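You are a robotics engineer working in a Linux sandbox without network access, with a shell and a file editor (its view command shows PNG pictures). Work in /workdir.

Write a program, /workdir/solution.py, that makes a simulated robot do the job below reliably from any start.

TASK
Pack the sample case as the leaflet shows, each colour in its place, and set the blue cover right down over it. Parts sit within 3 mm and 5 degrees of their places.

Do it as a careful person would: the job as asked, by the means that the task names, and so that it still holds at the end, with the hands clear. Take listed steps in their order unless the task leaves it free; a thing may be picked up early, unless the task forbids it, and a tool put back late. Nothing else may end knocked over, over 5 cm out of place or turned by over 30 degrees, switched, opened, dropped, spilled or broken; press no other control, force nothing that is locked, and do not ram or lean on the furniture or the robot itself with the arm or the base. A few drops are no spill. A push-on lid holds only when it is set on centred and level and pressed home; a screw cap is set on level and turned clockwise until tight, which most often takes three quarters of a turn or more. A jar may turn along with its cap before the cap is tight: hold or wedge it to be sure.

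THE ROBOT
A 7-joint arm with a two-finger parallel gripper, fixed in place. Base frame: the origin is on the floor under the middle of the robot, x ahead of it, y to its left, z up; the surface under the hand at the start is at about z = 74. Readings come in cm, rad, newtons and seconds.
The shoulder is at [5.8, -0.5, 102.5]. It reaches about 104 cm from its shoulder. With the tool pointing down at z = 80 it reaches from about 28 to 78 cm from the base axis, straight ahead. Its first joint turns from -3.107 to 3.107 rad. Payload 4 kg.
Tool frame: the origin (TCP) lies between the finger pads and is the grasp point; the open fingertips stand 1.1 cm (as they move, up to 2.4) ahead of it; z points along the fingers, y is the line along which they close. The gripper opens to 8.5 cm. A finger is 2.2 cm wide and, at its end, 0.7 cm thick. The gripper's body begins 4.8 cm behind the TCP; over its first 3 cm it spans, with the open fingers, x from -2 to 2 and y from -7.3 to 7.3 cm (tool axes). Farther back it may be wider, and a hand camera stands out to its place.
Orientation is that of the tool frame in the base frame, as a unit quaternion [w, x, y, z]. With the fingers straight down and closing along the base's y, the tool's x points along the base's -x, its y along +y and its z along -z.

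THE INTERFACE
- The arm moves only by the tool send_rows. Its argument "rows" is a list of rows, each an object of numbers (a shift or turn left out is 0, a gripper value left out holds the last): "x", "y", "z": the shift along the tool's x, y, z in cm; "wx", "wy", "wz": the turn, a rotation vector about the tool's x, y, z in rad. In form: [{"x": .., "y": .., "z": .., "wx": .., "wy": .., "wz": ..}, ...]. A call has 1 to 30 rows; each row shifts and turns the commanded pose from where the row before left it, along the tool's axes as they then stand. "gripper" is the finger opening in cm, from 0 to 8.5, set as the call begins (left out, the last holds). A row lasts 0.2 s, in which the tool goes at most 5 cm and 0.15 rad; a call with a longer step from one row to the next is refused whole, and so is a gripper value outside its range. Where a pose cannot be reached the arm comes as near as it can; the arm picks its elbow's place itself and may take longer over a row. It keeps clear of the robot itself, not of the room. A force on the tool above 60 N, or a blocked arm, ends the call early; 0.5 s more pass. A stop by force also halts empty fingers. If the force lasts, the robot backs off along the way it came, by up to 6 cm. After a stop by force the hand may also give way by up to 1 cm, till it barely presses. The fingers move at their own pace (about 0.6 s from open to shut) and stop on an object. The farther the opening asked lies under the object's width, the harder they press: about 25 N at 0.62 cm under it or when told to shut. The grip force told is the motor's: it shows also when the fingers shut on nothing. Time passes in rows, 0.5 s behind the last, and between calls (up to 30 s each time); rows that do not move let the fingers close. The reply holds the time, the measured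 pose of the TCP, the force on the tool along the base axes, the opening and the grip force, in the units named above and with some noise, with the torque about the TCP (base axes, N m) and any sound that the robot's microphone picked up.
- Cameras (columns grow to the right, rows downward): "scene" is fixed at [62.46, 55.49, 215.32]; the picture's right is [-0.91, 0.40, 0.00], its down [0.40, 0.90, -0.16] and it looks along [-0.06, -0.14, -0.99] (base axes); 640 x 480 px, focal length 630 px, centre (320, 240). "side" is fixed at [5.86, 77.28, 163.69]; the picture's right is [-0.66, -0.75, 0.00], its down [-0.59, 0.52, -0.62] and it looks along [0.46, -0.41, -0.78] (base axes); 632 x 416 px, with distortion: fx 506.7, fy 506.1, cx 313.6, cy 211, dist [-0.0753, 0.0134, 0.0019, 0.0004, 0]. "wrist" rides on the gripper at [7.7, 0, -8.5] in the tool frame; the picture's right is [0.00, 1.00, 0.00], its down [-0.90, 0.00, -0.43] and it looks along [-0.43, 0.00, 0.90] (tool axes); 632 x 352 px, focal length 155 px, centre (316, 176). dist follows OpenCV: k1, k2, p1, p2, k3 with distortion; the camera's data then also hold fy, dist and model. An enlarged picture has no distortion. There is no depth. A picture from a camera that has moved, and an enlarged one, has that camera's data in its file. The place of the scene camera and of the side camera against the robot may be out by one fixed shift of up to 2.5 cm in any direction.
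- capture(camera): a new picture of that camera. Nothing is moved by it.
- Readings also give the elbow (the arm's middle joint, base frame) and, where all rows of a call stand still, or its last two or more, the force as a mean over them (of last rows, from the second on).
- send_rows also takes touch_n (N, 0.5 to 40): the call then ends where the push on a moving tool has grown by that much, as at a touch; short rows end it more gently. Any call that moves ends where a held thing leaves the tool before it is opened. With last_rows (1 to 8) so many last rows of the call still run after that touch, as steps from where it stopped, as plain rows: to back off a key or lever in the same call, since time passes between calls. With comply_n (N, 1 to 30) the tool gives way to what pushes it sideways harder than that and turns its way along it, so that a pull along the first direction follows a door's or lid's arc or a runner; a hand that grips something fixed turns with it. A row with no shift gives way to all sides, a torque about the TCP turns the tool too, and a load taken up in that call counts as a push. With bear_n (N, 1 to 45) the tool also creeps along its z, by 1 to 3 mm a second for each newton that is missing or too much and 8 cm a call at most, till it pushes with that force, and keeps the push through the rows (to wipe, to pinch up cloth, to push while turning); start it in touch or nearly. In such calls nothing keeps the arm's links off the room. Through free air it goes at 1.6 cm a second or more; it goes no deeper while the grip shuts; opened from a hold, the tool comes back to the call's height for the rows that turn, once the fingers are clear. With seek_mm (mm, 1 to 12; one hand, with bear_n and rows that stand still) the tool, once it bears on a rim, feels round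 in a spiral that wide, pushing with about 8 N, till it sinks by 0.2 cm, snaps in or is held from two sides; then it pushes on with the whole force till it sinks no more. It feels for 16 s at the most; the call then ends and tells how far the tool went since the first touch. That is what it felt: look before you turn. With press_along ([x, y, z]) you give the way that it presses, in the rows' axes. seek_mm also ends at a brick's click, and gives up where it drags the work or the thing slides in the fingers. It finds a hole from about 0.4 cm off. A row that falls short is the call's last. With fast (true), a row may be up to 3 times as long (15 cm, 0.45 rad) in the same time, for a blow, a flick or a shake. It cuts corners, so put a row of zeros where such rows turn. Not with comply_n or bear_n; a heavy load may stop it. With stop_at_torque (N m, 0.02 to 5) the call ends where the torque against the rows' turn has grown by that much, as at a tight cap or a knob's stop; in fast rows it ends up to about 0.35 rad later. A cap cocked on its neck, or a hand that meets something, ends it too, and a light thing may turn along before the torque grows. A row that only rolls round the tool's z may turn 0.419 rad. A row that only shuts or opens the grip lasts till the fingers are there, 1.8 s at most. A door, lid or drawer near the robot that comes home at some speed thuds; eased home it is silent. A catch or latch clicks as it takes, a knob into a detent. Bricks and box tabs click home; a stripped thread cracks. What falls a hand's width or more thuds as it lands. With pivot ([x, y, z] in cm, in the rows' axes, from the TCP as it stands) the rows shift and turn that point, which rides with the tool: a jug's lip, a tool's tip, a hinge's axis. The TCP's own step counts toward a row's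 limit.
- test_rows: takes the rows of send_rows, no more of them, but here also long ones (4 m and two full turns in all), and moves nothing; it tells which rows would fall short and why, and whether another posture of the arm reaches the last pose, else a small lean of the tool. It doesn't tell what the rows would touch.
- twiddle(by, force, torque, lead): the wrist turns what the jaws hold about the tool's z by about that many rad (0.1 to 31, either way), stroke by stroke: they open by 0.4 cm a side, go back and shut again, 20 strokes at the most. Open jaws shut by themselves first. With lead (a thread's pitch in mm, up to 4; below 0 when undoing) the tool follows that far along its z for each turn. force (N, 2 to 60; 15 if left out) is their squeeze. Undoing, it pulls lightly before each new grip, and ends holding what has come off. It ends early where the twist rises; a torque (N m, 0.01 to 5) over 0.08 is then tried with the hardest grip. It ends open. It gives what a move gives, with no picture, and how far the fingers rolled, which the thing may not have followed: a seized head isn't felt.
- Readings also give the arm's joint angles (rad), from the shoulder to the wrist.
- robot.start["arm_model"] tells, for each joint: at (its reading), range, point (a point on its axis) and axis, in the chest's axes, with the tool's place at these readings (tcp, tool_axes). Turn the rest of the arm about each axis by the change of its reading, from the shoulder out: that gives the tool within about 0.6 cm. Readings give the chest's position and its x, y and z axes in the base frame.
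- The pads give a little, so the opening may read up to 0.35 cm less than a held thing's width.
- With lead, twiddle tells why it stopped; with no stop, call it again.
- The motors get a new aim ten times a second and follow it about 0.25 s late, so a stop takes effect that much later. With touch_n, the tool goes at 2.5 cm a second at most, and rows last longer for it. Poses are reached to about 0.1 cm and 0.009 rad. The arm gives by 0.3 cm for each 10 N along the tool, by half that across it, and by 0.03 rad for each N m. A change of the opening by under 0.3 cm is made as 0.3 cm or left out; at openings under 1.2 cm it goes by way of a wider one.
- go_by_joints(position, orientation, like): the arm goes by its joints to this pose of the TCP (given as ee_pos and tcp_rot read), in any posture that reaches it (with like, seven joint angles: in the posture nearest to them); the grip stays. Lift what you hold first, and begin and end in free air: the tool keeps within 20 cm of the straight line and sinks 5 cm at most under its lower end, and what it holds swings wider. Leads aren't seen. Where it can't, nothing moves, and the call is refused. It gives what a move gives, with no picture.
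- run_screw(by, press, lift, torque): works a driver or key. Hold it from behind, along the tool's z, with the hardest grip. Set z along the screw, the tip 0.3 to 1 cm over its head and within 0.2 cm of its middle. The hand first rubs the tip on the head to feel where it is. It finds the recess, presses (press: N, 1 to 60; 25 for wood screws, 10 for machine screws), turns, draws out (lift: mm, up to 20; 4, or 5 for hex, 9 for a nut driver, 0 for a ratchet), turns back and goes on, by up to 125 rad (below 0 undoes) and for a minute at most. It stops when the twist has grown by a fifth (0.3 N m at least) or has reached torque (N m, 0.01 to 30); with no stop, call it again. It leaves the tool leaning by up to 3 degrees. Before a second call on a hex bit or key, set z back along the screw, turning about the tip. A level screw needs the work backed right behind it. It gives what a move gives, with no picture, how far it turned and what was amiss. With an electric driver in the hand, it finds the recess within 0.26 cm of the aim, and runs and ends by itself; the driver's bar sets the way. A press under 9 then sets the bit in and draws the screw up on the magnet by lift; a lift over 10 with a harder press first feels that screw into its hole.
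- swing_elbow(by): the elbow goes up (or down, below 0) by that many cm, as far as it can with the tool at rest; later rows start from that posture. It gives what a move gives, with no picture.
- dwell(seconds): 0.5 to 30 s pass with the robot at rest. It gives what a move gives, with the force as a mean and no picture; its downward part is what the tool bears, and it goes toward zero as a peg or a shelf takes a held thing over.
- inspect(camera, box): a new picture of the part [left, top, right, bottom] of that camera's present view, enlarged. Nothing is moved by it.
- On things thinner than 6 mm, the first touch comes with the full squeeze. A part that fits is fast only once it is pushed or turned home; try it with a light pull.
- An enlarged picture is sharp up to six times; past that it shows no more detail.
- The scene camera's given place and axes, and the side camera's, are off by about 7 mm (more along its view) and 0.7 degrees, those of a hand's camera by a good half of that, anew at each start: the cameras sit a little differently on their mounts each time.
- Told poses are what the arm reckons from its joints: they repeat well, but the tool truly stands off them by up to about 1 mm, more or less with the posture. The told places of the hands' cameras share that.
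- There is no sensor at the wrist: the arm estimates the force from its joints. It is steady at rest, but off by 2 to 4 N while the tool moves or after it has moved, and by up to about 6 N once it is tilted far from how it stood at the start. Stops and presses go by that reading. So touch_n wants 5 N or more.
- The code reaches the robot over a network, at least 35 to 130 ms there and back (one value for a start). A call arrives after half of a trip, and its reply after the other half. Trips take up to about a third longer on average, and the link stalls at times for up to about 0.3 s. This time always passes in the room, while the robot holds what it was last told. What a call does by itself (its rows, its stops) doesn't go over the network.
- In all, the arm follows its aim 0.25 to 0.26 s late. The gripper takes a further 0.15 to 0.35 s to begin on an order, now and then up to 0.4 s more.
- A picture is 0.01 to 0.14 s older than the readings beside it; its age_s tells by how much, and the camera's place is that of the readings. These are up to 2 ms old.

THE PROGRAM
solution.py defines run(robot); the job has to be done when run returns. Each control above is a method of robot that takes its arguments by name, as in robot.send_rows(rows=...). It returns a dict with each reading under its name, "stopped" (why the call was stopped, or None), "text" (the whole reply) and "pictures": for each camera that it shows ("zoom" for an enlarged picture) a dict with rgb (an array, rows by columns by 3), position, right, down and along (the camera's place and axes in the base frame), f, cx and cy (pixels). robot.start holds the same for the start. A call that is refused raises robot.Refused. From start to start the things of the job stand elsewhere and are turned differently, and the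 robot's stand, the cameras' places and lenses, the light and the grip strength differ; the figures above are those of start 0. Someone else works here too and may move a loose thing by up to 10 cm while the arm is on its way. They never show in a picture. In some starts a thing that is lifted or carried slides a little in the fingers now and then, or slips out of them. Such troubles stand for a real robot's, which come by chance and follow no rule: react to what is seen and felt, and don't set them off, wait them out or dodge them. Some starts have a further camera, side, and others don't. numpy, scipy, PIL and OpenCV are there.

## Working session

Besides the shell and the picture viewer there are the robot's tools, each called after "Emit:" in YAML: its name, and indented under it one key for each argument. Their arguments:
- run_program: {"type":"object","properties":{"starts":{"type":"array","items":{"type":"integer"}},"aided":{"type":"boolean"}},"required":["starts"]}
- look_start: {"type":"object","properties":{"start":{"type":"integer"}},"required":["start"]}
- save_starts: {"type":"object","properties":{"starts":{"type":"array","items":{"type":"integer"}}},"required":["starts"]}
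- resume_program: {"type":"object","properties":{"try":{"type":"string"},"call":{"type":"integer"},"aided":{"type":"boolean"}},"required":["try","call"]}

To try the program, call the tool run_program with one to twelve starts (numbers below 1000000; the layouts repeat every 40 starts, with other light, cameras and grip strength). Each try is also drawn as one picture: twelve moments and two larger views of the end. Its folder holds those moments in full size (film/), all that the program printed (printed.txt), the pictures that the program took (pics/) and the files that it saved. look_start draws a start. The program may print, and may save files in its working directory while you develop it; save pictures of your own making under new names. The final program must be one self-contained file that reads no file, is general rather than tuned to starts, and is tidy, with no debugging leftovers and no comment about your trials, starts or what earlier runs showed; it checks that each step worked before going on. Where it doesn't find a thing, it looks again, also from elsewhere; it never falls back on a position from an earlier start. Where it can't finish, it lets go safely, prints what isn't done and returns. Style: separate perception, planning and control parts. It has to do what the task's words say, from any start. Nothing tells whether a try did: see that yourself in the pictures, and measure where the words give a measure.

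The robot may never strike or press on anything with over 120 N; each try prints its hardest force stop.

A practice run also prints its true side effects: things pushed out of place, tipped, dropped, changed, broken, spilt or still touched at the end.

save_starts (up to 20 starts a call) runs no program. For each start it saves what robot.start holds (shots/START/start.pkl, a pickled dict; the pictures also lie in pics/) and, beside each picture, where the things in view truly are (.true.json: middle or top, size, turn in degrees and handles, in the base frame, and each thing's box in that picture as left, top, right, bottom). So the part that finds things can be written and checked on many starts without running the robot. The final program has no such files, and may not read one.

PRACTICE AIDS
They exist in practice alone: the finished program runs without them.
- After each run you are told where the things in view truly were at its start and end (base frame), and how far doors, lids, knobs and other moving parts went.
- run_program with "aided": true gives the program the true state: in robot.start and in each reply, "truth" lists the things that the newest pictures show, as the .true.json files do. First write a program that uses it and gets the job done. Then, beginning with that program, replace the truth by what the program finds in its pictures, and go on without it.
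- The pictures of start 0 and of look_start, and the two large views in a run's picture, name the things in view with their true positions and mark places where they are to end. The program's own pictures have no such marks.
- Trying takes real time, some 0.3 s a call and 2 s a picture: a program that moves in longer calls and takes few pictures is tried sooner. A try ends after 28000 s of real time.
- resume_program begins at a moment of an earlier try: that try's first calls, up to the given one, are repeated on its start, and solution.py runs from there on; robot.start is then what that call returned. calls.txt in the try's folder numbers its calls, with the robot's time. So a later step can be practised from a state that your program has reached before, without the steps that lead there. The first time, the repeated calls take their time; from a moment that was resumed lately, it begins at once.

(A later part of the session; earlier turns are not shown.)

```bash
cd /workdir && cut -c1-210 runs/010_start0/trace.txt | grep -v '^  File\|^    [a-z_]*[ (.=]\|~~' | head -110; wc -l src/*
```

```text
SURVEY
  picture 0 zoom 2.0
    #4 t10.9 rows 12  at [ 43.9   -1.13 107.96] err [-0.072 -0.082 -0.042  0.005  0.    -0.004] F [ 0.9  1.8 -0.3] w 8.52 
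  picture 1 zoom 2.0
    #7 t13.6 rows 9  at [ 70.     1.56 107.94] err [ 0.032 -0.033 -0.06  -0.002 -0.     0.001] F [ 0.2 -1.1  0.6] w 8.52 
  picture 2 zoom 2.0
    #10 t16.6 rows 10  at [ 62.21  30.43 107.95] err [-0.059 -0.028 -0.054 -0.004 -0.001  0.003] F [2.  0.5 0.4] w 8.52 
  picture 3 zoom 2.0
    #13 t19.5 rows 10  at [ 41.3   53.21 108.03] err [-0.073 -0.111  0.029 -0.002  0.     0.001] F [ 1.6 -0.5  1.6] w 8.52 
  picture 4 zoom 2.0
  search leaflet sup 0.97 view 0.74 col 0.97  1.1s
  search case sup 0.99 view 1.00 col 0.88 truth-err [-0.14   0.105 -0.018] tilt 0 4.9s
  search cover sup 0.98 view 0.76 col 0.98 truth-err [-0.239  0.086 -0.194] tilt 0 0.5s
  search rack sup 0.88 view 1.00 col 0.84  2.8s
    #16 t33.0 rows 17  at [56.01 11.41 89.34] err [-0.115 -0.083 -0.165  0.001  0.005 -0.001] F [0.2 0.  0.5] w 8.52 
  picture 5 zoom 2.2
  search case sup 0.96 view 1.00 col 0.84 truth-err [-0.083 -0.128  0.028] tilt 0 0.2s
    #19 t38.7 rows 23  at [42.86 35.7  89.48] err [-0.093  0.019 -0.086 -0.002  0.003 -0.004] F [-1.8 -1.1 -1. ] w 8.52 
  picture 6 zoom 1.9
  search case sup 1.00 view 1.00 col 0.91 truth-err [-0.021  0.054 -0.055] tilt 0 0.2s
    #22 t43.2 rows 18  at [54.49 28.12 93.43] err [-0.059 -0.016 -0.055  0.001 -0.003 -0.006] F [-0.2  0.8 -0.5] w 8.52 
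  picture 7 zoom 2.5
  search case sup 0.98 view 1.00 col 0.88 truth-err [-0.204 -0.065  0.049] tilt 0 0.2s
    #25 t49.9 rows 28  at [52.24 24.62 95.92] err [-0.073 -0.048 -0.02  -0.002  0.005 -0.   ] F [ 1.2  0.6 -0.8] w 8.52 
  picture 8 zoom 2.2
  search case sup 0.96 view 1.00 col 0.89 truth-err [0.107 0.019 0.069] tilt 0 0.2s
    #28 t56.9 rows 30  at [60.71 17.29 90.87] err [-0.098 -0.011 -0.062  0.004  0.002  0.002] F [-0.8 -0.1  1.5] w 8.52 
    #29 t59.4 rows 9  at [62.75 14.89 89.49] err [-0.122 -0.038 -0.102  0.003  0.002 -0.004] F [-1.   1.3 -0.9] w 8.52 
  picture 9 zoom 1.9
  search case sup 1.00 view 1.00 col 0.83 truth-err [-0.018 -0.154  0.02 ] tilt 0 0.2s
calibrate (array([ 0.099, -0.007, -0.048,  0.003,  0.   , -0.001]), array([51.272, 27.163, 74.064]), (np.float64(1.2905399988350947),))
  search leaflet sup 0.98 view 0.93 col 0.96  0.4s
  search cover sup 0.96 view 0.76 col 0.98 truth-err [-0.079 -0.01   0.01 ] tilt 0 0.3s
  search rack sup 0.91 view 0.86 col 0.93  0.8s
  search red bobbin sup 0.81 view 1.00 col 0.99 truth-err [-0.09   0.038  0.063] tilt 0 0.4s
  search orange bobbin sup 0.69 view 1.00 col 0.97 truth-err [-0.077  0.054  0.06 ] tilt 0 0.4s
  search yellow bobbin sup 0.80 view 1.00 col 0.92 truth-err [-0.035 -0.078  0.058] tilt 0 0.2s
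  search green bobbin sup 0.77 view 1.00 col 0.94 truth-err [-0.102 -0.114  0.062] tilt 0 0.3s
  search blue bobbin sup 0.60 view 1.00 col 1.00 truth-err [-0.047 -0.182  0.063] tilt 0 1.1s
  search purple bobbin sup 0.92 view 1.00 col 0.99 truth-err [-0.086  0.042  0.063] tilt 0 0.3s
  search red reel sup 1.00 view 1.00 col 1.00 truth-err [-0.041  0.008  0.057] tilt 0 0.3s
  search green reel FAIL  0.3s
    #32 t70.2 rows 24  at [ 12.07  63.58 107.98] err [-0.132 -0.103 -0.088 -0.001 -0.002  0.   ] F [0.2 0.8 1.3] w 8.52 
  picture 10 zoom 2.0
  search green reel FAIL  0.0s
    #35 t74.2 rows 9  at [ -0.53  43.47 108.07] err [-0.065 -0.044  0.006  0.004 -0.001 -0.002] F [0.  1.1 1.3] w 8.52 
  picture 11 zoom 2.0
  search green reel FAIL  0.0s
    #38 t78.4 rows 16  at [ 43.44  33.   108.06] err [-0.036 -0.075 -0.006 -0.     0.    -0.001] F [-0.2 -0.3  0.1] w 8.52 
  picture 12 zoom 2.0
  search green reel FAIL  0.1s
    #41 t80.9 rows 8  at [ 54.36  12.34 107.95] err [-0.047 -0.113 -0.118  0.005 -0.002  0.003] F [-0.3  0.1 -0.3] w 8.52 
  picture 13 zoom 2.0
  search green reel sup 0.68 view 0.49 col 0.74 truth-err [ 0.774 19.9    1.765] tilt 0 0.1s
READ_LEAFLET
    #44 t83.2 rows 7  at [ 60.04  17.3  103.46] err [-0.057 -0.036 -0.106 -0.002 -0.003  0.002] F [ 3.3 -0.2  1.3] w 8.52 
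  picture 14 zoom 2.7
  picture 15 zoom 4.3
  picture 16 zoom 6.0
  leaflet True [('red bobbin', 2), ('orange bobbin', 4), ('yellow bobbin', 1), ('green bobbin', 3), ('blue bobbin', 0), ('purple bobbin', 5), ('teal card', 2), ('brown card', 0), ('pink card', 3), ('cream card'
PLAN blue bobbin cost 0.26 (array([ 0., -0.,  0.]), array([0., 0., 4.])) 0.3s
TAKE blue bobbin
    #48 t85.1 rows 1 {'gripper': 4.6} at [ 60.08  17.33 103.5 ] err [-0.068 -0.014 -0.191 -0.003 -0.004  0.002] F [ 3.2 -0.2  1.2] w 4.61 
    #49 t86.5 rows 4  at [ 60.07  17.31 120.05] err [-0.089 -0.045 13.773 -0.003 -0.001  0.002] F [ 1.  -0.1  1.8] w 4.61 
    #51 t92.2 rows 12  at [29.71 37.13 85.35] err [-0.043  0.013 -0.055  0.002  0.     0.001] F [-0.6  0.1  1.5] w 4.61 
  picture 17 zoom 3.4
  confirm orange bobbin sup 0.75 view 0.45 col 0.98 [-0.12  -0.338  0.001 -0.    -0.     0.041] truth-err [-0.197 -0.284  0.061] tilt 0
  confirm blue bobbin sup 0.87 view 1.00 col 1.00 [-0.042 -0.109 -0.004 -0.    -0.    -0.   ] truth-err [-0.121 -0.091  0.058] tilt 0
    #53 t93.1 rows 1  at [29.74 37.27 85.39] err [ 0.05   0.017  0.036  0.    -0.001  0.003] F [-0.5 -1.4  2. ] w 4.61 
    #54 t97.9 rows 11 {'touch_n': 12} at [29.63 37.18 76.33] err [ 0.013  0.026 -1.266  0.    -0.001  0.002] F [0.6 1.1 3.3] w 3.67 stopped in row 9: the force on the tool changed by as much as was aske
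    #55 t100.3 rows 9  at [29.64 37.16 85.38] err [ 0.033  0.05  -0.146  0.    -0.     0.001] F [-1.9 -0.7 -0.3] w 4.56 
TROUBLE the fingers met something on their way to the blue bobbin
PLAN blue bobbin cost 0.24 (array([ 0., -0.,  0.]), array([0., 0., 4.])) 0.3s
TAKE blue bobbin
    #56 t101.3 rows 1 {'gripper': 4.6} at [29.66 37.18 85.37] err [ 0.048  0.063 -0.134 -0.003  0.     0.001] F [-2.1 -0.6  0.4] w 4.56 
    #58 t102.4 rows 2  at [29.69 37.26 85.26] err [ 0.008  0.047 -0.145 -0.002  0.     0.001] F [-0.6 -0.5  0.7] w 4.56 
  picture 18 zoom 5.2
  confirm blue bobbin sup 0.88 view 1.00 col 0.99 [-0.013  0.022 -0.003 -0.    -0.     0.015] truth-err [-0.095 -0.091  0.056] tilt 0
    #60 t103.3 rows 1  at [29.69 37.17 85.25] err [ 0.062  0.023 -0.897  0.003 -0.001 -0.01 ] F [-1.6 -0.6  0. ] w 4.56 
    #61 t108.0 rows 17 {'touch_n': 12} at [29.65 37.22 76.2 ] err [-1.119 -0.627 95.395 -0.002 -0.002 -0.01 ] F [-2.  -1.3  3.4] w 4.56 stopped in row 3: the force on the tool changed by as much as was aske
    #62 t110.6 rows 9  at [29.68 37.2  85.38] err [-0.075 -0.079 -0.02   0.002 -0.002 -0.004] F [-1.  -0.1 -0.3] w 4.56 
TROUBLE the fingers met something on their way to the blue bobbin
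PLAN blue bobbin cost 0.25 (array([ 0., -0.,  0.]), array([0., 0., 4.])) 0.3s
TAKE blue bobbin
    #63 t111.6 rows 1 {'gripper': 4.6} at [29.67 37.21 85.35] err [-0.074 -0.057 -0.047 -0.001 -0.001 -0.003] F [-1.1 -0.1 -0.1] w 4.56 
    #65 t112.7 rows 2  at [29.68 37.21 85.36] err [-0.027  0.    -0.04   0.002 -0.002 -0.004] F [-1.1 -0.2 -0.1] w 4.56 
  picture 19 zoom 6.0
  confirm blue bobbin sup 0.90 view 0.61 col 0.99 [ 0.035 -0.001 -0.001 -0.    -0.    -0.018] truth-err [-0.113 -0.121  0.055] tilt 0
    #67 t113.6 rows 1  at [26.1  34.73 85.42] err [-68.156 -44.794   1.525  -0.003  -0.006   0.03 ] F [-0.1  1.1 -0.6] w 4.56 
Traceback (most recent call last):
Refused: row 1 steps farther than a row can; nothing moved

END real 81 cpu 18
  241 src/a_base.py
  233 src/b_model.py
  235 src/c_view.py
  231 src/d_scene.py
  177 src/e_plan.py
  127 src/f_grasp.py
  123 src/g_control.py
  313 src/h_job.py
 1680 total
```

```bash
cd /workdir && wc -l src/*.py dev/*.py && cat src/a_base.py src/b_model.py
```

```text
   241 src/a_base.py
   233 src/b_model.py
   235 src/c_view.py
   231 src/d_scene.py
   177 src/e_plan.py
   127 src/f_grasp.py
   123 src/g_control.py
   313 src/h_job.py
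    54 dev/collect1.py
    58 dev/core0.py
   114 dev/e1.py
    17 dev/e2.py
   112 dev/e3.py
    67 dev/e4.py
     8 dev/ed.py
    69 dev/exp1.py
    20 dev/geo0.py
    19 dev/geo1.py
    22 dev/geo2.py
     9 dev/geo3.py
    29 dev/geo4.py
    13 dev/kin_test.py
    71 dev/lib.py
    14 dev/mont.py
    13 dev/ov.py
     5 dev/show_log.py
    16 dev/stat.py
    12 dev/stat2.py
    19 dev/t1.py
    29 dev/t2.py
    26 dev/t3.py
     5 dev/t4.py
    21 dev/t5.py
    15 dev/t6.py
    15 dev/t7.py
    42 dev/t8.py
    11 dev/t9.py
    10 dev/tile.py
    74 dev/trace.py
     8 dev/util.py
  2697 total
"""Pack the sample case as its leaflet shows and set the cover down over it.

Lengths are in cm, angles in rad, poses are 4x4 matrices in the robot's base frame.
The frame of every thing lies in the middle of its underside, with z up.
"""
from dataclasses import dataclass, replace
from functools import cache
from itertools import islice, permutations, product

import cv2
import numpy as np
from scipy.optimize import least_squares
from scipy.spatial import ConvexHull
from scipy.spatial.transform import Rotation

# =============================================================================
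# The things of the job
# =============================================================================

NOMINAL_TABLE = 74.0

PLINTH = (25.3, 16.1, 1.2)
BLOCK = (24.4, 15.2, 1.4)
DECK = PLINTH[2] + BLOCK[2]                     # height of the case's upper face
HOLES = [(3.8 * i - 9.5, 4.7) for i in range(6)]
HOLE_RADIUS = 1.34
SLOTS = [(-8.0, 1.2 - 2.4 * i) for i in range(4)]
SLOT = (5.1, 0.69)
PEGS = [(0.2, -2.8), (7.8, -2.8)]
PEG = (0.8, 0.8, 2.4)

SIZES = {"bobbin": (2.6, 2.6, 5.2), "reel": (5.4, 5.4, 2.0), "card": (5.0, 0.7, 5.6),
         "cover": (25.18, 15.98, 6.98)}
LABELS = {"bobbin": (0.29, 0.37, 1.08), "reel": (0.42, 1.12, 2.29)}   # radii: bore, ring, label
# A flange's height, rounding and shade, and the radius of the winding between the two.
FLANGES = {"bobbin": (0.5, 0.3, "wood", 1.24), "reel": (0.25, 0.08, "white", 2.55)}
WOOL_ROUNDING = 0.19
CARD_FOOT = (4.9, 0.5, 1.8)
HANDLE = (7.0, 1.8, 2.2)

RACK = (17.5, 8.0, 1.55)
RACK_SLOTS = [4.5 * i - 6.75 for i in range(4)]
RACK_FLOOR = 0.55

SHEET = (42.0, 29.7)
SHEET_SLOPE = np.radians(60.0)
SHEET_FOOT = 0.8
# Outlines of the leaflet's drawings, anticlockwise, from the sheet's middle.
SHEET_DRAWINGS = [
    [(-10.77, 5.28), (-18.51, 6.36), (-19.66, 2.6), (-11.66, 1.3), (-10.61, 4.91)],
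    [(-9.61, 1.71), (-1.58, 0.61), (-0.53, 4.26)], [(0.48, 1.96), (8.51, 0.86), (9.56, 4.53)],
    [(13.21, 3.39), (11.72, -0.11)], [(-11.65, -11.68), (-10.6, -8.34)],
    [(-0.54, -6.74), (-8.53, -5.57), (-9.63, -8.95), (-9.6, -10.63)],
    [(9.57, -5.96), (1.56, -4.81), (0.48, -8.11), (0.5, -10.14), (8.5, -11.3), (9.56, -7.9)],
    [(19.65, -5.79), (10.57, -5.79), (10.57, -11.5), (19.65, -11.5), (19.65, -5.79)]]
# Where the leaflet draws the part for each place, and the half size of the patch to be read.
SHEET_PARTS = {
    "bobbin": ([(-7.75, 6.37), (-6.55, 6.21), (-5.33, 6.02), (5.94, 6.11), (7.15, 5.95),
                (8.34, 5.76)], (0.25, 0.5)),
    "card": ([(15.35, 6.91), (14.9, 5.98), (14.4, 5.15), (14.1, 3.77)], (0.5, 0.15)),
    "reel": ([(-15.31, -8.29), (-12.89, -8.62)], (0.65, 0.4))}

PALETTE = {"bobbin": ("red", "orange", "yellow", "green", "blue", "purple"),
           "card": ("teal", "brown", "pink", "cream"), "reel": ("red", "green")}
# Hue in degrees, saturation and value; then how far each may be off (the value as a logarithm).
SHADES = {
    "red": (3, 0.72, 0.55, 11, 0.27, 1.3), "orange": (21, 0.78, 0.7, 9, 0.18, 1.2),
    "yellow": (46, 0.78, 0.7, 10, 0.2, 1.2), "green": (122, 0.52, 0.42, 42, 0.3, 1.3),
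    "blue": (226, 0.58, 0.42, 26, 0.42, 1.4), "purple": (282, 0.52, 0.45, 30, 0.3, 1.3),
    "teal": (184, 0.7, 0.42, 24, 0.38, 1.2), "pink": (338, 0.48, 0.6, 22, 0.25, 1.1),
    "brown": (17, 0.48, 0.25, 24, 0.26, 0.8), "cream": (42, 0.17, 0.7, 90, 0.16, 0.8),
    "wood": (34, 0.48, 0.75, 11, 0.2, 0.8), "dark": (20, 0.35, 0.15, 999, 9, 1.0),
    "white": (50, 0.04, 0.8, 999, 0.15, 0.6),
}


class Trouble(Exception):
    """A step could not be done as planned."""


# =============================================================================
# Geometry
# =============================================================================

UP = np.array([0.0, 0.0, 1.0])
FINGERS_DOWN = np.diag([-1.0, 1.0, -1.0])


def unit(v):
    return v / np.maximum(np.linalg.norm(v, axis=-1, keepdims=True), 1e-9)


def wrap(angle, period=2 * np.pi):
    return (angle + period / 2) % period - period / 2


def pose(position=(0, 0, 0), axes=np.eye(3)):
    result = np.eye(4)
    result[:3, :3], result[:3, 3] = axes, position
    return result


def turn(rotation_vector):
    return cv2.Rodrigues(np.asarray(rotation_vector, float))[0]


def upright(position, yaw=0.0):
    return pose(position, turn(yaw * UP))


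def inverse(frame):
    return pose(-frame[:3, 3] @ frame[:3, :3], frame[:3, :3].T)


def place(frame, points):
    return np.asarray(points, float) @ frame[:3, :3].T + frame[:3, 3]


def raised(frame, by):
    return pose(frame[:3, 3] + by * UP, frame[:3, :3])


def nudged(frame, step):
    """The frame shifted and turned along its own axes by (x, y, z, wx, wy, wz)."""
    return frame @ pose(step[:3], turn(step[3:]))


def step_between(start, end):
    change = inverse(start) @ end
    return np.r_[change[:3, 3], Rotation.from_matrix(change[:3, :3]).as_rotvec()]


def yaw_of(frame):
    return np.arctan2(frame[1, 0], frame[0, 0])


def lean_of(frame):
    return np.arccos(np.clip(frame[2, 2], -1, 1))


def hand_axes(yaw, tilt, roll=0.0):
    """Tool axes with the fingers leaning by tilt toward the heading yaw.

    The camera sits on the side opposite to yaw, so a negative tilt puts it on top.
    """
    return turn(yaw * UP) @ turn((0, -tilt, 0)) @ turn((roll, 0, 0)) @ FINGERS_DOWN


def hand_angles(frame):
    yaw, pitch, roll = Rotation.from_matrix(frame[:3, :3] @ FINGERS_DOWN).as_euler("ZYX")
    return yaw, -pitch, roll


@dataclass
class Solid:
    """A box, or a cylinder along z, about the origin of its frame."""
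    frame: np.ndarray
    half: np.ndarray
    round: bool = False

    @classmethod
    def standing(cls, frame, size, at=(0, 0, 0), round=False):
        half = np.array(size) / 2
        return cls(frame @ pose(np.add(at, half * UP)), half, round)

    @classmethod
    def spanning(cls, x, y, z):
        low, high = np.sort(np.array([x, y, z], float)).T
        return cls(pose((low + high) / 2), (high - low) / 2)

    def moved(self, frame):
        return Solid(frame @ self.frame, self.half, self.round)

    def distance(self, points):
        local = np.abs((points - self.frame[:3, 3]) @ self.frame[:3, :3])
        if self.round:
            local = np.stack([np.hypot(local[..., 0], local[..., 1]), local[..., 2]], -1)
        over = local - (self.half[1:] if self.round else self.half)
        return np.linalg.norm(np.maximum(over, 0), axis=-1) + np.minimum(over.max(-1), 0)

    def may_hide(self, eye, points):
        """A quick test: whether the solid comes near the cone from eye round the points."""
        if not len(points):
            return False
        sights, way = unit(points - eye), self.frame[:3, 3] - eye
        size = (np.linalg.norm(self.half) + 0.3) / np.linalg.norm(way)
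        return size > 1 or (sights @ unit(way)).max() > np.sqrt(1 - size ** 2)

    def hides(self, eye, points, margin=0.0):
        """Which of the points lie behind this solid, grown by margin, as seen from eye."""
        back = inverse(self.frame)
        start, half = place(back, eye), self.half + margin
        way = place(back, points) - start
        way = np.where(np.abs(way) < 1e-9, 1e-9, way)
        ends = np.stack([(-half - start) / way, (half - start) / way])
        enter, leave = ends.min(0).max(-1), ends.max(0).min(-1)
        if self.round:
            a, b = (way[..., :2] ** 2).sum(-1), way[..., :2] @ start[:2]
            root = np.sqrt(np.maximum(b * b - a * (start[:2] @ start[:2] - half[0] ** 2), 0))
            enter, leave = np.maximum(enter, (-b - root) / a), np.minimum(leave, (root - b) / a)
        return (enter < leave) & (enter < 1) & (leave > 0)

    def skin(self, spacing):
        """Points spread over the surface."""
        ticks = [np.linspace(-h, h, int(np.ceil(2 * h / spacing)) + 1) for h in self.half]
        grid = np.array(list(product(*ticks)))
        grid = grid[(np.abs(grid) > self.half - 1e-6).any(1)]
        if self.round:
            radius = np.maximum(np.hypot(grid[:, :1], grid[:, 1:2]), 1e-9)
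            grid[:, :2] *= np.minimum(1, self.half[0] / radius)
        return place(self.frame, grid)


def fingertip(opening):
    """How far the fingertips stand ahead of the TCP; they swing forward as they close."""
    return 1.1 + 0.93 * (np.sqrt(5.715 ** 2 - (opening / 2 - 0.49) ** 2) - 4.305)


def finger_solids(opening):
    tip, gap = fingertip(opening), opening / 2
    shapes = [((-1.1, 1.1), (0, 0.7), (tip - 3.75, tip)),
              ((-0.75, 0.75), (0.7, 1.3), (tip - 3.75, tip - 0.25))]
    return [Solid.spanning(x, side * (gap + np.array(y)), z)
            for x, y, z in shapes for side in (-1, 1)]


def body_solids(opening):
    knuckle, gap = fingertip(opening) - 3.75, opening / 2
    links = [((-1.4, 1.4), (gap + 0.1, gap + 1.6), (knuckle - 1.2, knuckle)),
             ((-1.5, 1.5), (gap + 1.0, gap + 3.1), (knuckle - 2.5, knuckle - 0.5)),
             ((-2.0, 2.0), (0.4 * gap + 0.3, 5.0 + 0.55 * gap), (-10.0, knuckle - 1.7))]
    return ([Solid.spanning(x, side * np.array(y), z) for x, y, z in links for side in (-1, 1)]
            + [Solid.spanning((-2.0, 2.0), (-3.8, 3.8), (-9.0, -5.5)),
               Solid(pose((0, 0, -20.0)), np.array([4.0, 4.0, 11.5]), True),
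               Solid.spanning((-5.4, -3.0), (-1.7, 1.7), (-13.0, -9.0))])


CAMERA_SOLIDS = [Solid.spanning((6.4, 10.0), (-1.6, 1.6), (-11.8, -8.2)),
                 Solid.spanning((3.5, 7.8), (-4.6, 4.6), (-18.5, -14.0))]


# =============================================================================
# Perception: how the things look
# =============================================================================
# An edge is a row of numbers: a point, the edge's direction, the side that counts as outside,
# the radius it is rounded by, and the change of colour toward the outside (zero if unknown).

ANY = np.zeros(3)


def tone(shade):
    return np.sqrt(cv2.cvtColor(np.float32([[SHADES[shade][:3]]]), cv2.COLOR_HSV2RGB)[0, 0])


def change(inside, outside):
    return unit(tone(outside) - tone(inside))


def likeness(hsv, shade):
    """From 0 to 1: how well colours, given as hue, saturation and value, go by that name."""
    hue, saturation, value, *leeway = SHADES[shade]
    misses = (wrap(hsv[..., 0] - hue, 360), hsv[..., 1] - saturation,
              np.log((hsv[..., 2] + 0.01) / value))
    return 1 / (1 + sum(np.square(np.square(miss / limit)) for miss, limit in zip(misses, leeway)))


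def edge_rows(points, along, side, rounding, contrast):
    columns = (points, along, side, [rounding], contrast)
    return np.hstack([np.broadcast_to(c, (len(points), np.shape(c)[-1])) for c in columns])


def spokes(count):
    angles = (np.arange(count) + 0.5) * 2 * np.pi / count
    return np.stack([np.cos(angles), np.sin(angles), 0 * angles], 1)


def ring(centre, radius, count, contrast=ANY, side=(1, 0), rounding=0.0):
    out = spokes(count)
    return edge_rows(np.add(centre, radius * out), np.cross(UP, out),
                     unit(side[0] * out + side[1] * UP), rounding, contrast)


def stroke(start, end, side, spacing, contrast=ANY, rounding=0.0):
    way = np.subtract(end, start)
    count = max(1, round(np.linalg.norm(way) / spacing))
    points = start + np.outer(0.06 + 0.88 * (np.arange(count) + 0.5) / count, way)
    return edge_rows(points, unit(way), unit(np.array(side, float)), rounding, contrast)


def polygon(corners, spacing, contrast=ANY, closed=True):
    """Level edges through corners that run anticlockwise."""
    corners = np.array(corners, float)
    sides = list(zip(corners, np.roll(corners, -1, 0)))[:None if closed else -1]
    return np.vstack([stroke(a, b, np.cross(b - a, UP), spacing, contrast) for a, b in sides])


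def rectangle(size, centre=(0, 0, 0)):
    signs = np.array([(-1, -1, 0), (1, -1, 0), (1, 1, 0), (-1, 1, 0)])
    return centre + signs * (size[0] / 2, size[1] / 2, 0)


def box_edges(size, base, spacing, rounding=0.0, underside=True):
    core, middle, axes = np.array(size) / 2 - rounding, (base + size[2] / 2) * UP, np.eye(3)
    edges = []
    for k, first, second in product(range(3), (-1, 1), (-1, 1)):
        side = first * axes[k - 1] + second * axes[k - 2]
        if underside or side[2] >= 0:
            edges.append(stroke(middle + (side - axes[k]) * core, middle + (side + axes[k]) * core,
                                side, spacing, rounding=rounding))
    return np.vstack(edges)


def barrel_edges(radius, low, high, spacing):
    return np.vstack([stroke(low * UP, high * UP, side, spacing, rounding=radius)
                      for side in spokes(4)])


def lattice(xs, ys, zs):
    return np.array(list(product(xs, ys, zs)), float)


def patch(points, normals=UP):
    """Swatch points with the normals of the face they lie on; zero for points beside a thing."""
    return np.hstack([points, np.broadcast_to(normals, np.shape(points))])


def carried(frame, rows, vectors):
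    """Rows that begin with a point and further vectors, moved by frame."""
    rows, width = rows.copy(), 3 + 3 * vectors
    rows[:, :width] = (rows[:, :width].reshape(-1, 3) @ frame[:3, :3].T).reshape(-1, width)
    rows[:, :3] += frame[:3, 3]
    return rows


@dataclass
class Shape:
    """Edges, solids, and points that show a shade (sign 1) or cannot show it (sign -1)."""
    edges: np.ndarray
    solids: list
    swatches: list

    def moved(self, frame):
        return Shape(carried(frame, self.edges, 2), [solid.moved(frame) for solid in self.solids],
                     [(shade, sign, carried(frame, at, 1)) for shade, sign, at in self.swatches])

    def __add__(self, other):
        return Shape(np.vstack([self.edges, other.edges]), self.solids + other.solids,
                     self.swatches + other.swatches)


def spool_shape(kind, colour):
    """A bobbin or a reel: a wound barrel between two flanges that carry a round label."""
    size, (bore, hub, label) = SIZES[kind], LABELS[kind]
    radius, height = size[0] / 2, size[2]
    flange, rounding, ground, winding = FLANGES[kind]
    edges = [barrel_edges(winding, flange, height - flange, 0.35)]
    swatch = [patch(radius * spokes(8) + z * height * UP, spokes(8)) for z in (0.35, 0.65)]
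    for z, up in ((0.0, -1), (height, 1)):
        edges += [ring(z * UP, bore, 8, change("dark", ground)),
                  ring(z * UP, label, 20, change(colour, ground)),
                  ring((z - up * rounding) * UP, radius - rounding, 24, ANY, (1, up), rounding),
                  ring((z - up * flange) * UP, radius, 16, change(colour, ground), (0, up))]
        if hub > 2 * bore:
            edges.append(ring(z * UP, hub, 16, change(ground, colour)))
        swatch.append(patch((hub + label) / 2 * spokes(8) + z * UP, up * UP))
    around = patch(np.vstack([(radius + 0.6) * spokes(8) + z * UP for z in (0, height)]), ANY)
    return Shape(np.vstack(edges), [Solid.standing(np.eye(4), size, round=True)],
                 [(colour, 1, np.vstack(swatch)), (colour, -1, around)])


def card_shape(colour):
    width, thickness, height = SIZES["card"]
    foot = CARD_FOOT[2]
    wool = (width, thickness, height - foot)
    edges = [box_edges(wool, foot, 0.3, WOOL_ROUNDING, False), box_edges(CARD_FOOT, 0.0, 0.4)]
    edges[1] = edges[1][edges[1][:, 2] < foot - 0.01]
    hem = polygon(rectangle((width - 0.1, thickness - 0.1), (foot + 0.04) * UP), 0.3,
                  change(colour, "wood") if colour else ANY)
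    hem[:, 6:9] = -UP
    swatch = [patch(lattice((-1.8, -0.6, 0.6, 1.8), [0], [height]))]
    for side, heights in product((-1, 1), [(height - 2.8, height - 0.8)]):
        swatch += [patch(lattice((-1.7, 0, 1.7), [side * thickness / 2], heights), (0, side, 0)),
                   patch(lattice([side * width / 2], [0], heights), (side, 0, 0))]
    return Shape(np.vstack([*edges, hem]),
                 [Solid.standing(np.eye(4), wool, foot * UP), Solid.standing(np.eye(4), CARD_FOOT)],
                 [(colour, 1, np.vstack(swatch))] if colour else [])


def surround(size, height):
    x, y = size[0] / 2, size[1] / 2
    return patch(np.vstack([lattice((-x - 1.2, x + 1.2), (-0.6 * y, 0.6 * y), [height]),
                            lattice((-0.7 * x, 0, 0.7 * x), (-y - 1.2, y + 1.2), [height])]), ANY)


def case_shape():
    into_light = change("dark", "wood")
    edges = [ring((x, y, DECK), HOLE_RADIUS, 20, into_light) for x, y in HOLES]
    edges += [polygon(rectangle(SLOT, (x, y, DECK)), 0.7, into_light) for x, y in SLOTS]
    edges += [polygon(rectangle(BLOCK, DECK * UP), 0.8), box_edges(PLINTH, 0.0, 2.0)]
    solids = [Solid.standing(np.eye(4), PLINTH), Solid.standing(np.eye(4), BLOCK, PLINTH[2] * UP)]
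    solids += [Solid.standing(np.eye(4), PEG, (x, y, DECK), True) for x, y in PEGS]
    return Shape(np.vstack(edges), solids,
                 [("wood", 1, patch(lattice((-11.4, -4, 4, 11.4), (-6.8, -2, 2.4, 6.8), [DECK]))),
                  ("dark", 1, patch([(x, y, DECK) for x, y in HOLES])),
                  ("wood", -1, surround(PLINTH, DECK))])


def rack_shape():
    card_top = RACK_FLOOR + SIZES["card"][2]
    return Shape(box_edges(RACK, 0.0, 0.6), [Solid.standing(np.eye(4), RACK)],
                 [("wood", 1, patch(lattice((-8, -4.5, -2, 2, 4.5, 8), (-3.3, 3.3), [RACK[2]]))),
                  ("wood", -1, patch(lattice(RACK_SLOTS, (-1.5, 1.5), [card_top]))),
                  ("wood", -1, surround(RACK, RACK[2]))])


def cover_shape():
    size = SIZES["cover"]
    top = size[2]
    return Shape(np.vstack([box_edges(size, 0.0, 0.6), box_edges(HANDLE, top, 0.6, 0.27, False)]),
                 [Solid.standing(np.eye(4), size), Solid.standing(np.eye(4), HANDLE, top * UP)],
                 [("blue", 1, patch(lattice((-11.3, -6, 6, 11.3), (-6.8, -3, 3, 6.8), [top]))),
                  ("blue", -1, patch(lattice((-2.4, 0, 2.4), [0], [top + HANDLE[2]]))),
                  ("blue", -1, surround(size, top))])


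SHEET_ON_EASEL = pose(SHEET_FOOT * UP, turn((SHEET_SLOPE, 0, 0))) @ pose((0, SHEET[1] / 2, 0))


def leaflet_shape():
    """The sheet on its easel. Its frame lies on the table, under the sheet's lower edge."""
    edges = [polygon([(x, y, 0) for x, y in corners], 0.6, change("dark", "white"), False)
             for corners in SHEET_DRAWINGS]
    sheet = Shape(np.vstack([*edges, polygon(rectangle(SHEET), 4.0)]),
                  [Solid.standing(np.eye(4), (*SHEET, 1.0), -UP)],
                  [("blue", 1, patch(lattice((-7.5, -2.5, 2.5, 7.5, 12, 18), (-7, -9.6), [0]))),
                   ("white", 1, patch(lattice((-6, 2, 8, 12, 18), (-3.7, -13.2), [0])))])
    return sheet.moved(SHEET_ON_EASEL)


@cache
def shape_of(kind, colour=""):
    if kind in LABELS:
        return spool_shape(kind, colour)
    if kind == "card":
        return card_shape(colour)
    return {"case": case_shape, "rack": rack_shape, "cover": cover_shape,
            "leaflet": leaflet_shape}[kind]()


@dataclass(eq=False)
class Thing:
    kind: str
    colour: str = ""
    frame: np.ndarray = None            # None while nobody knows where it is
    seat: int = None                    # which place of its kind it has in the case
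    packed: bool = False

    def __str__(self):
        return f"{self.colour} {self.kind}".strip()

    @property
    def shape(self):
        return shape_of(self.kind, self.colour)

    def solids(self):
        return [] if self.frame is None else [s.moved(self.frame) for s in self.shape.solids]

    def seat_in_case(self):
        if self.kind == "cover":
            return pose((0, 0, PLINTH[2]))
        spots = {"bobbin": HOLES, "card": SLOTS, "reel": PEGS}[self.kind]
        return pose((*spots[self.seat], DECK if self.kind == "reel" else PLINTH[2]))
```

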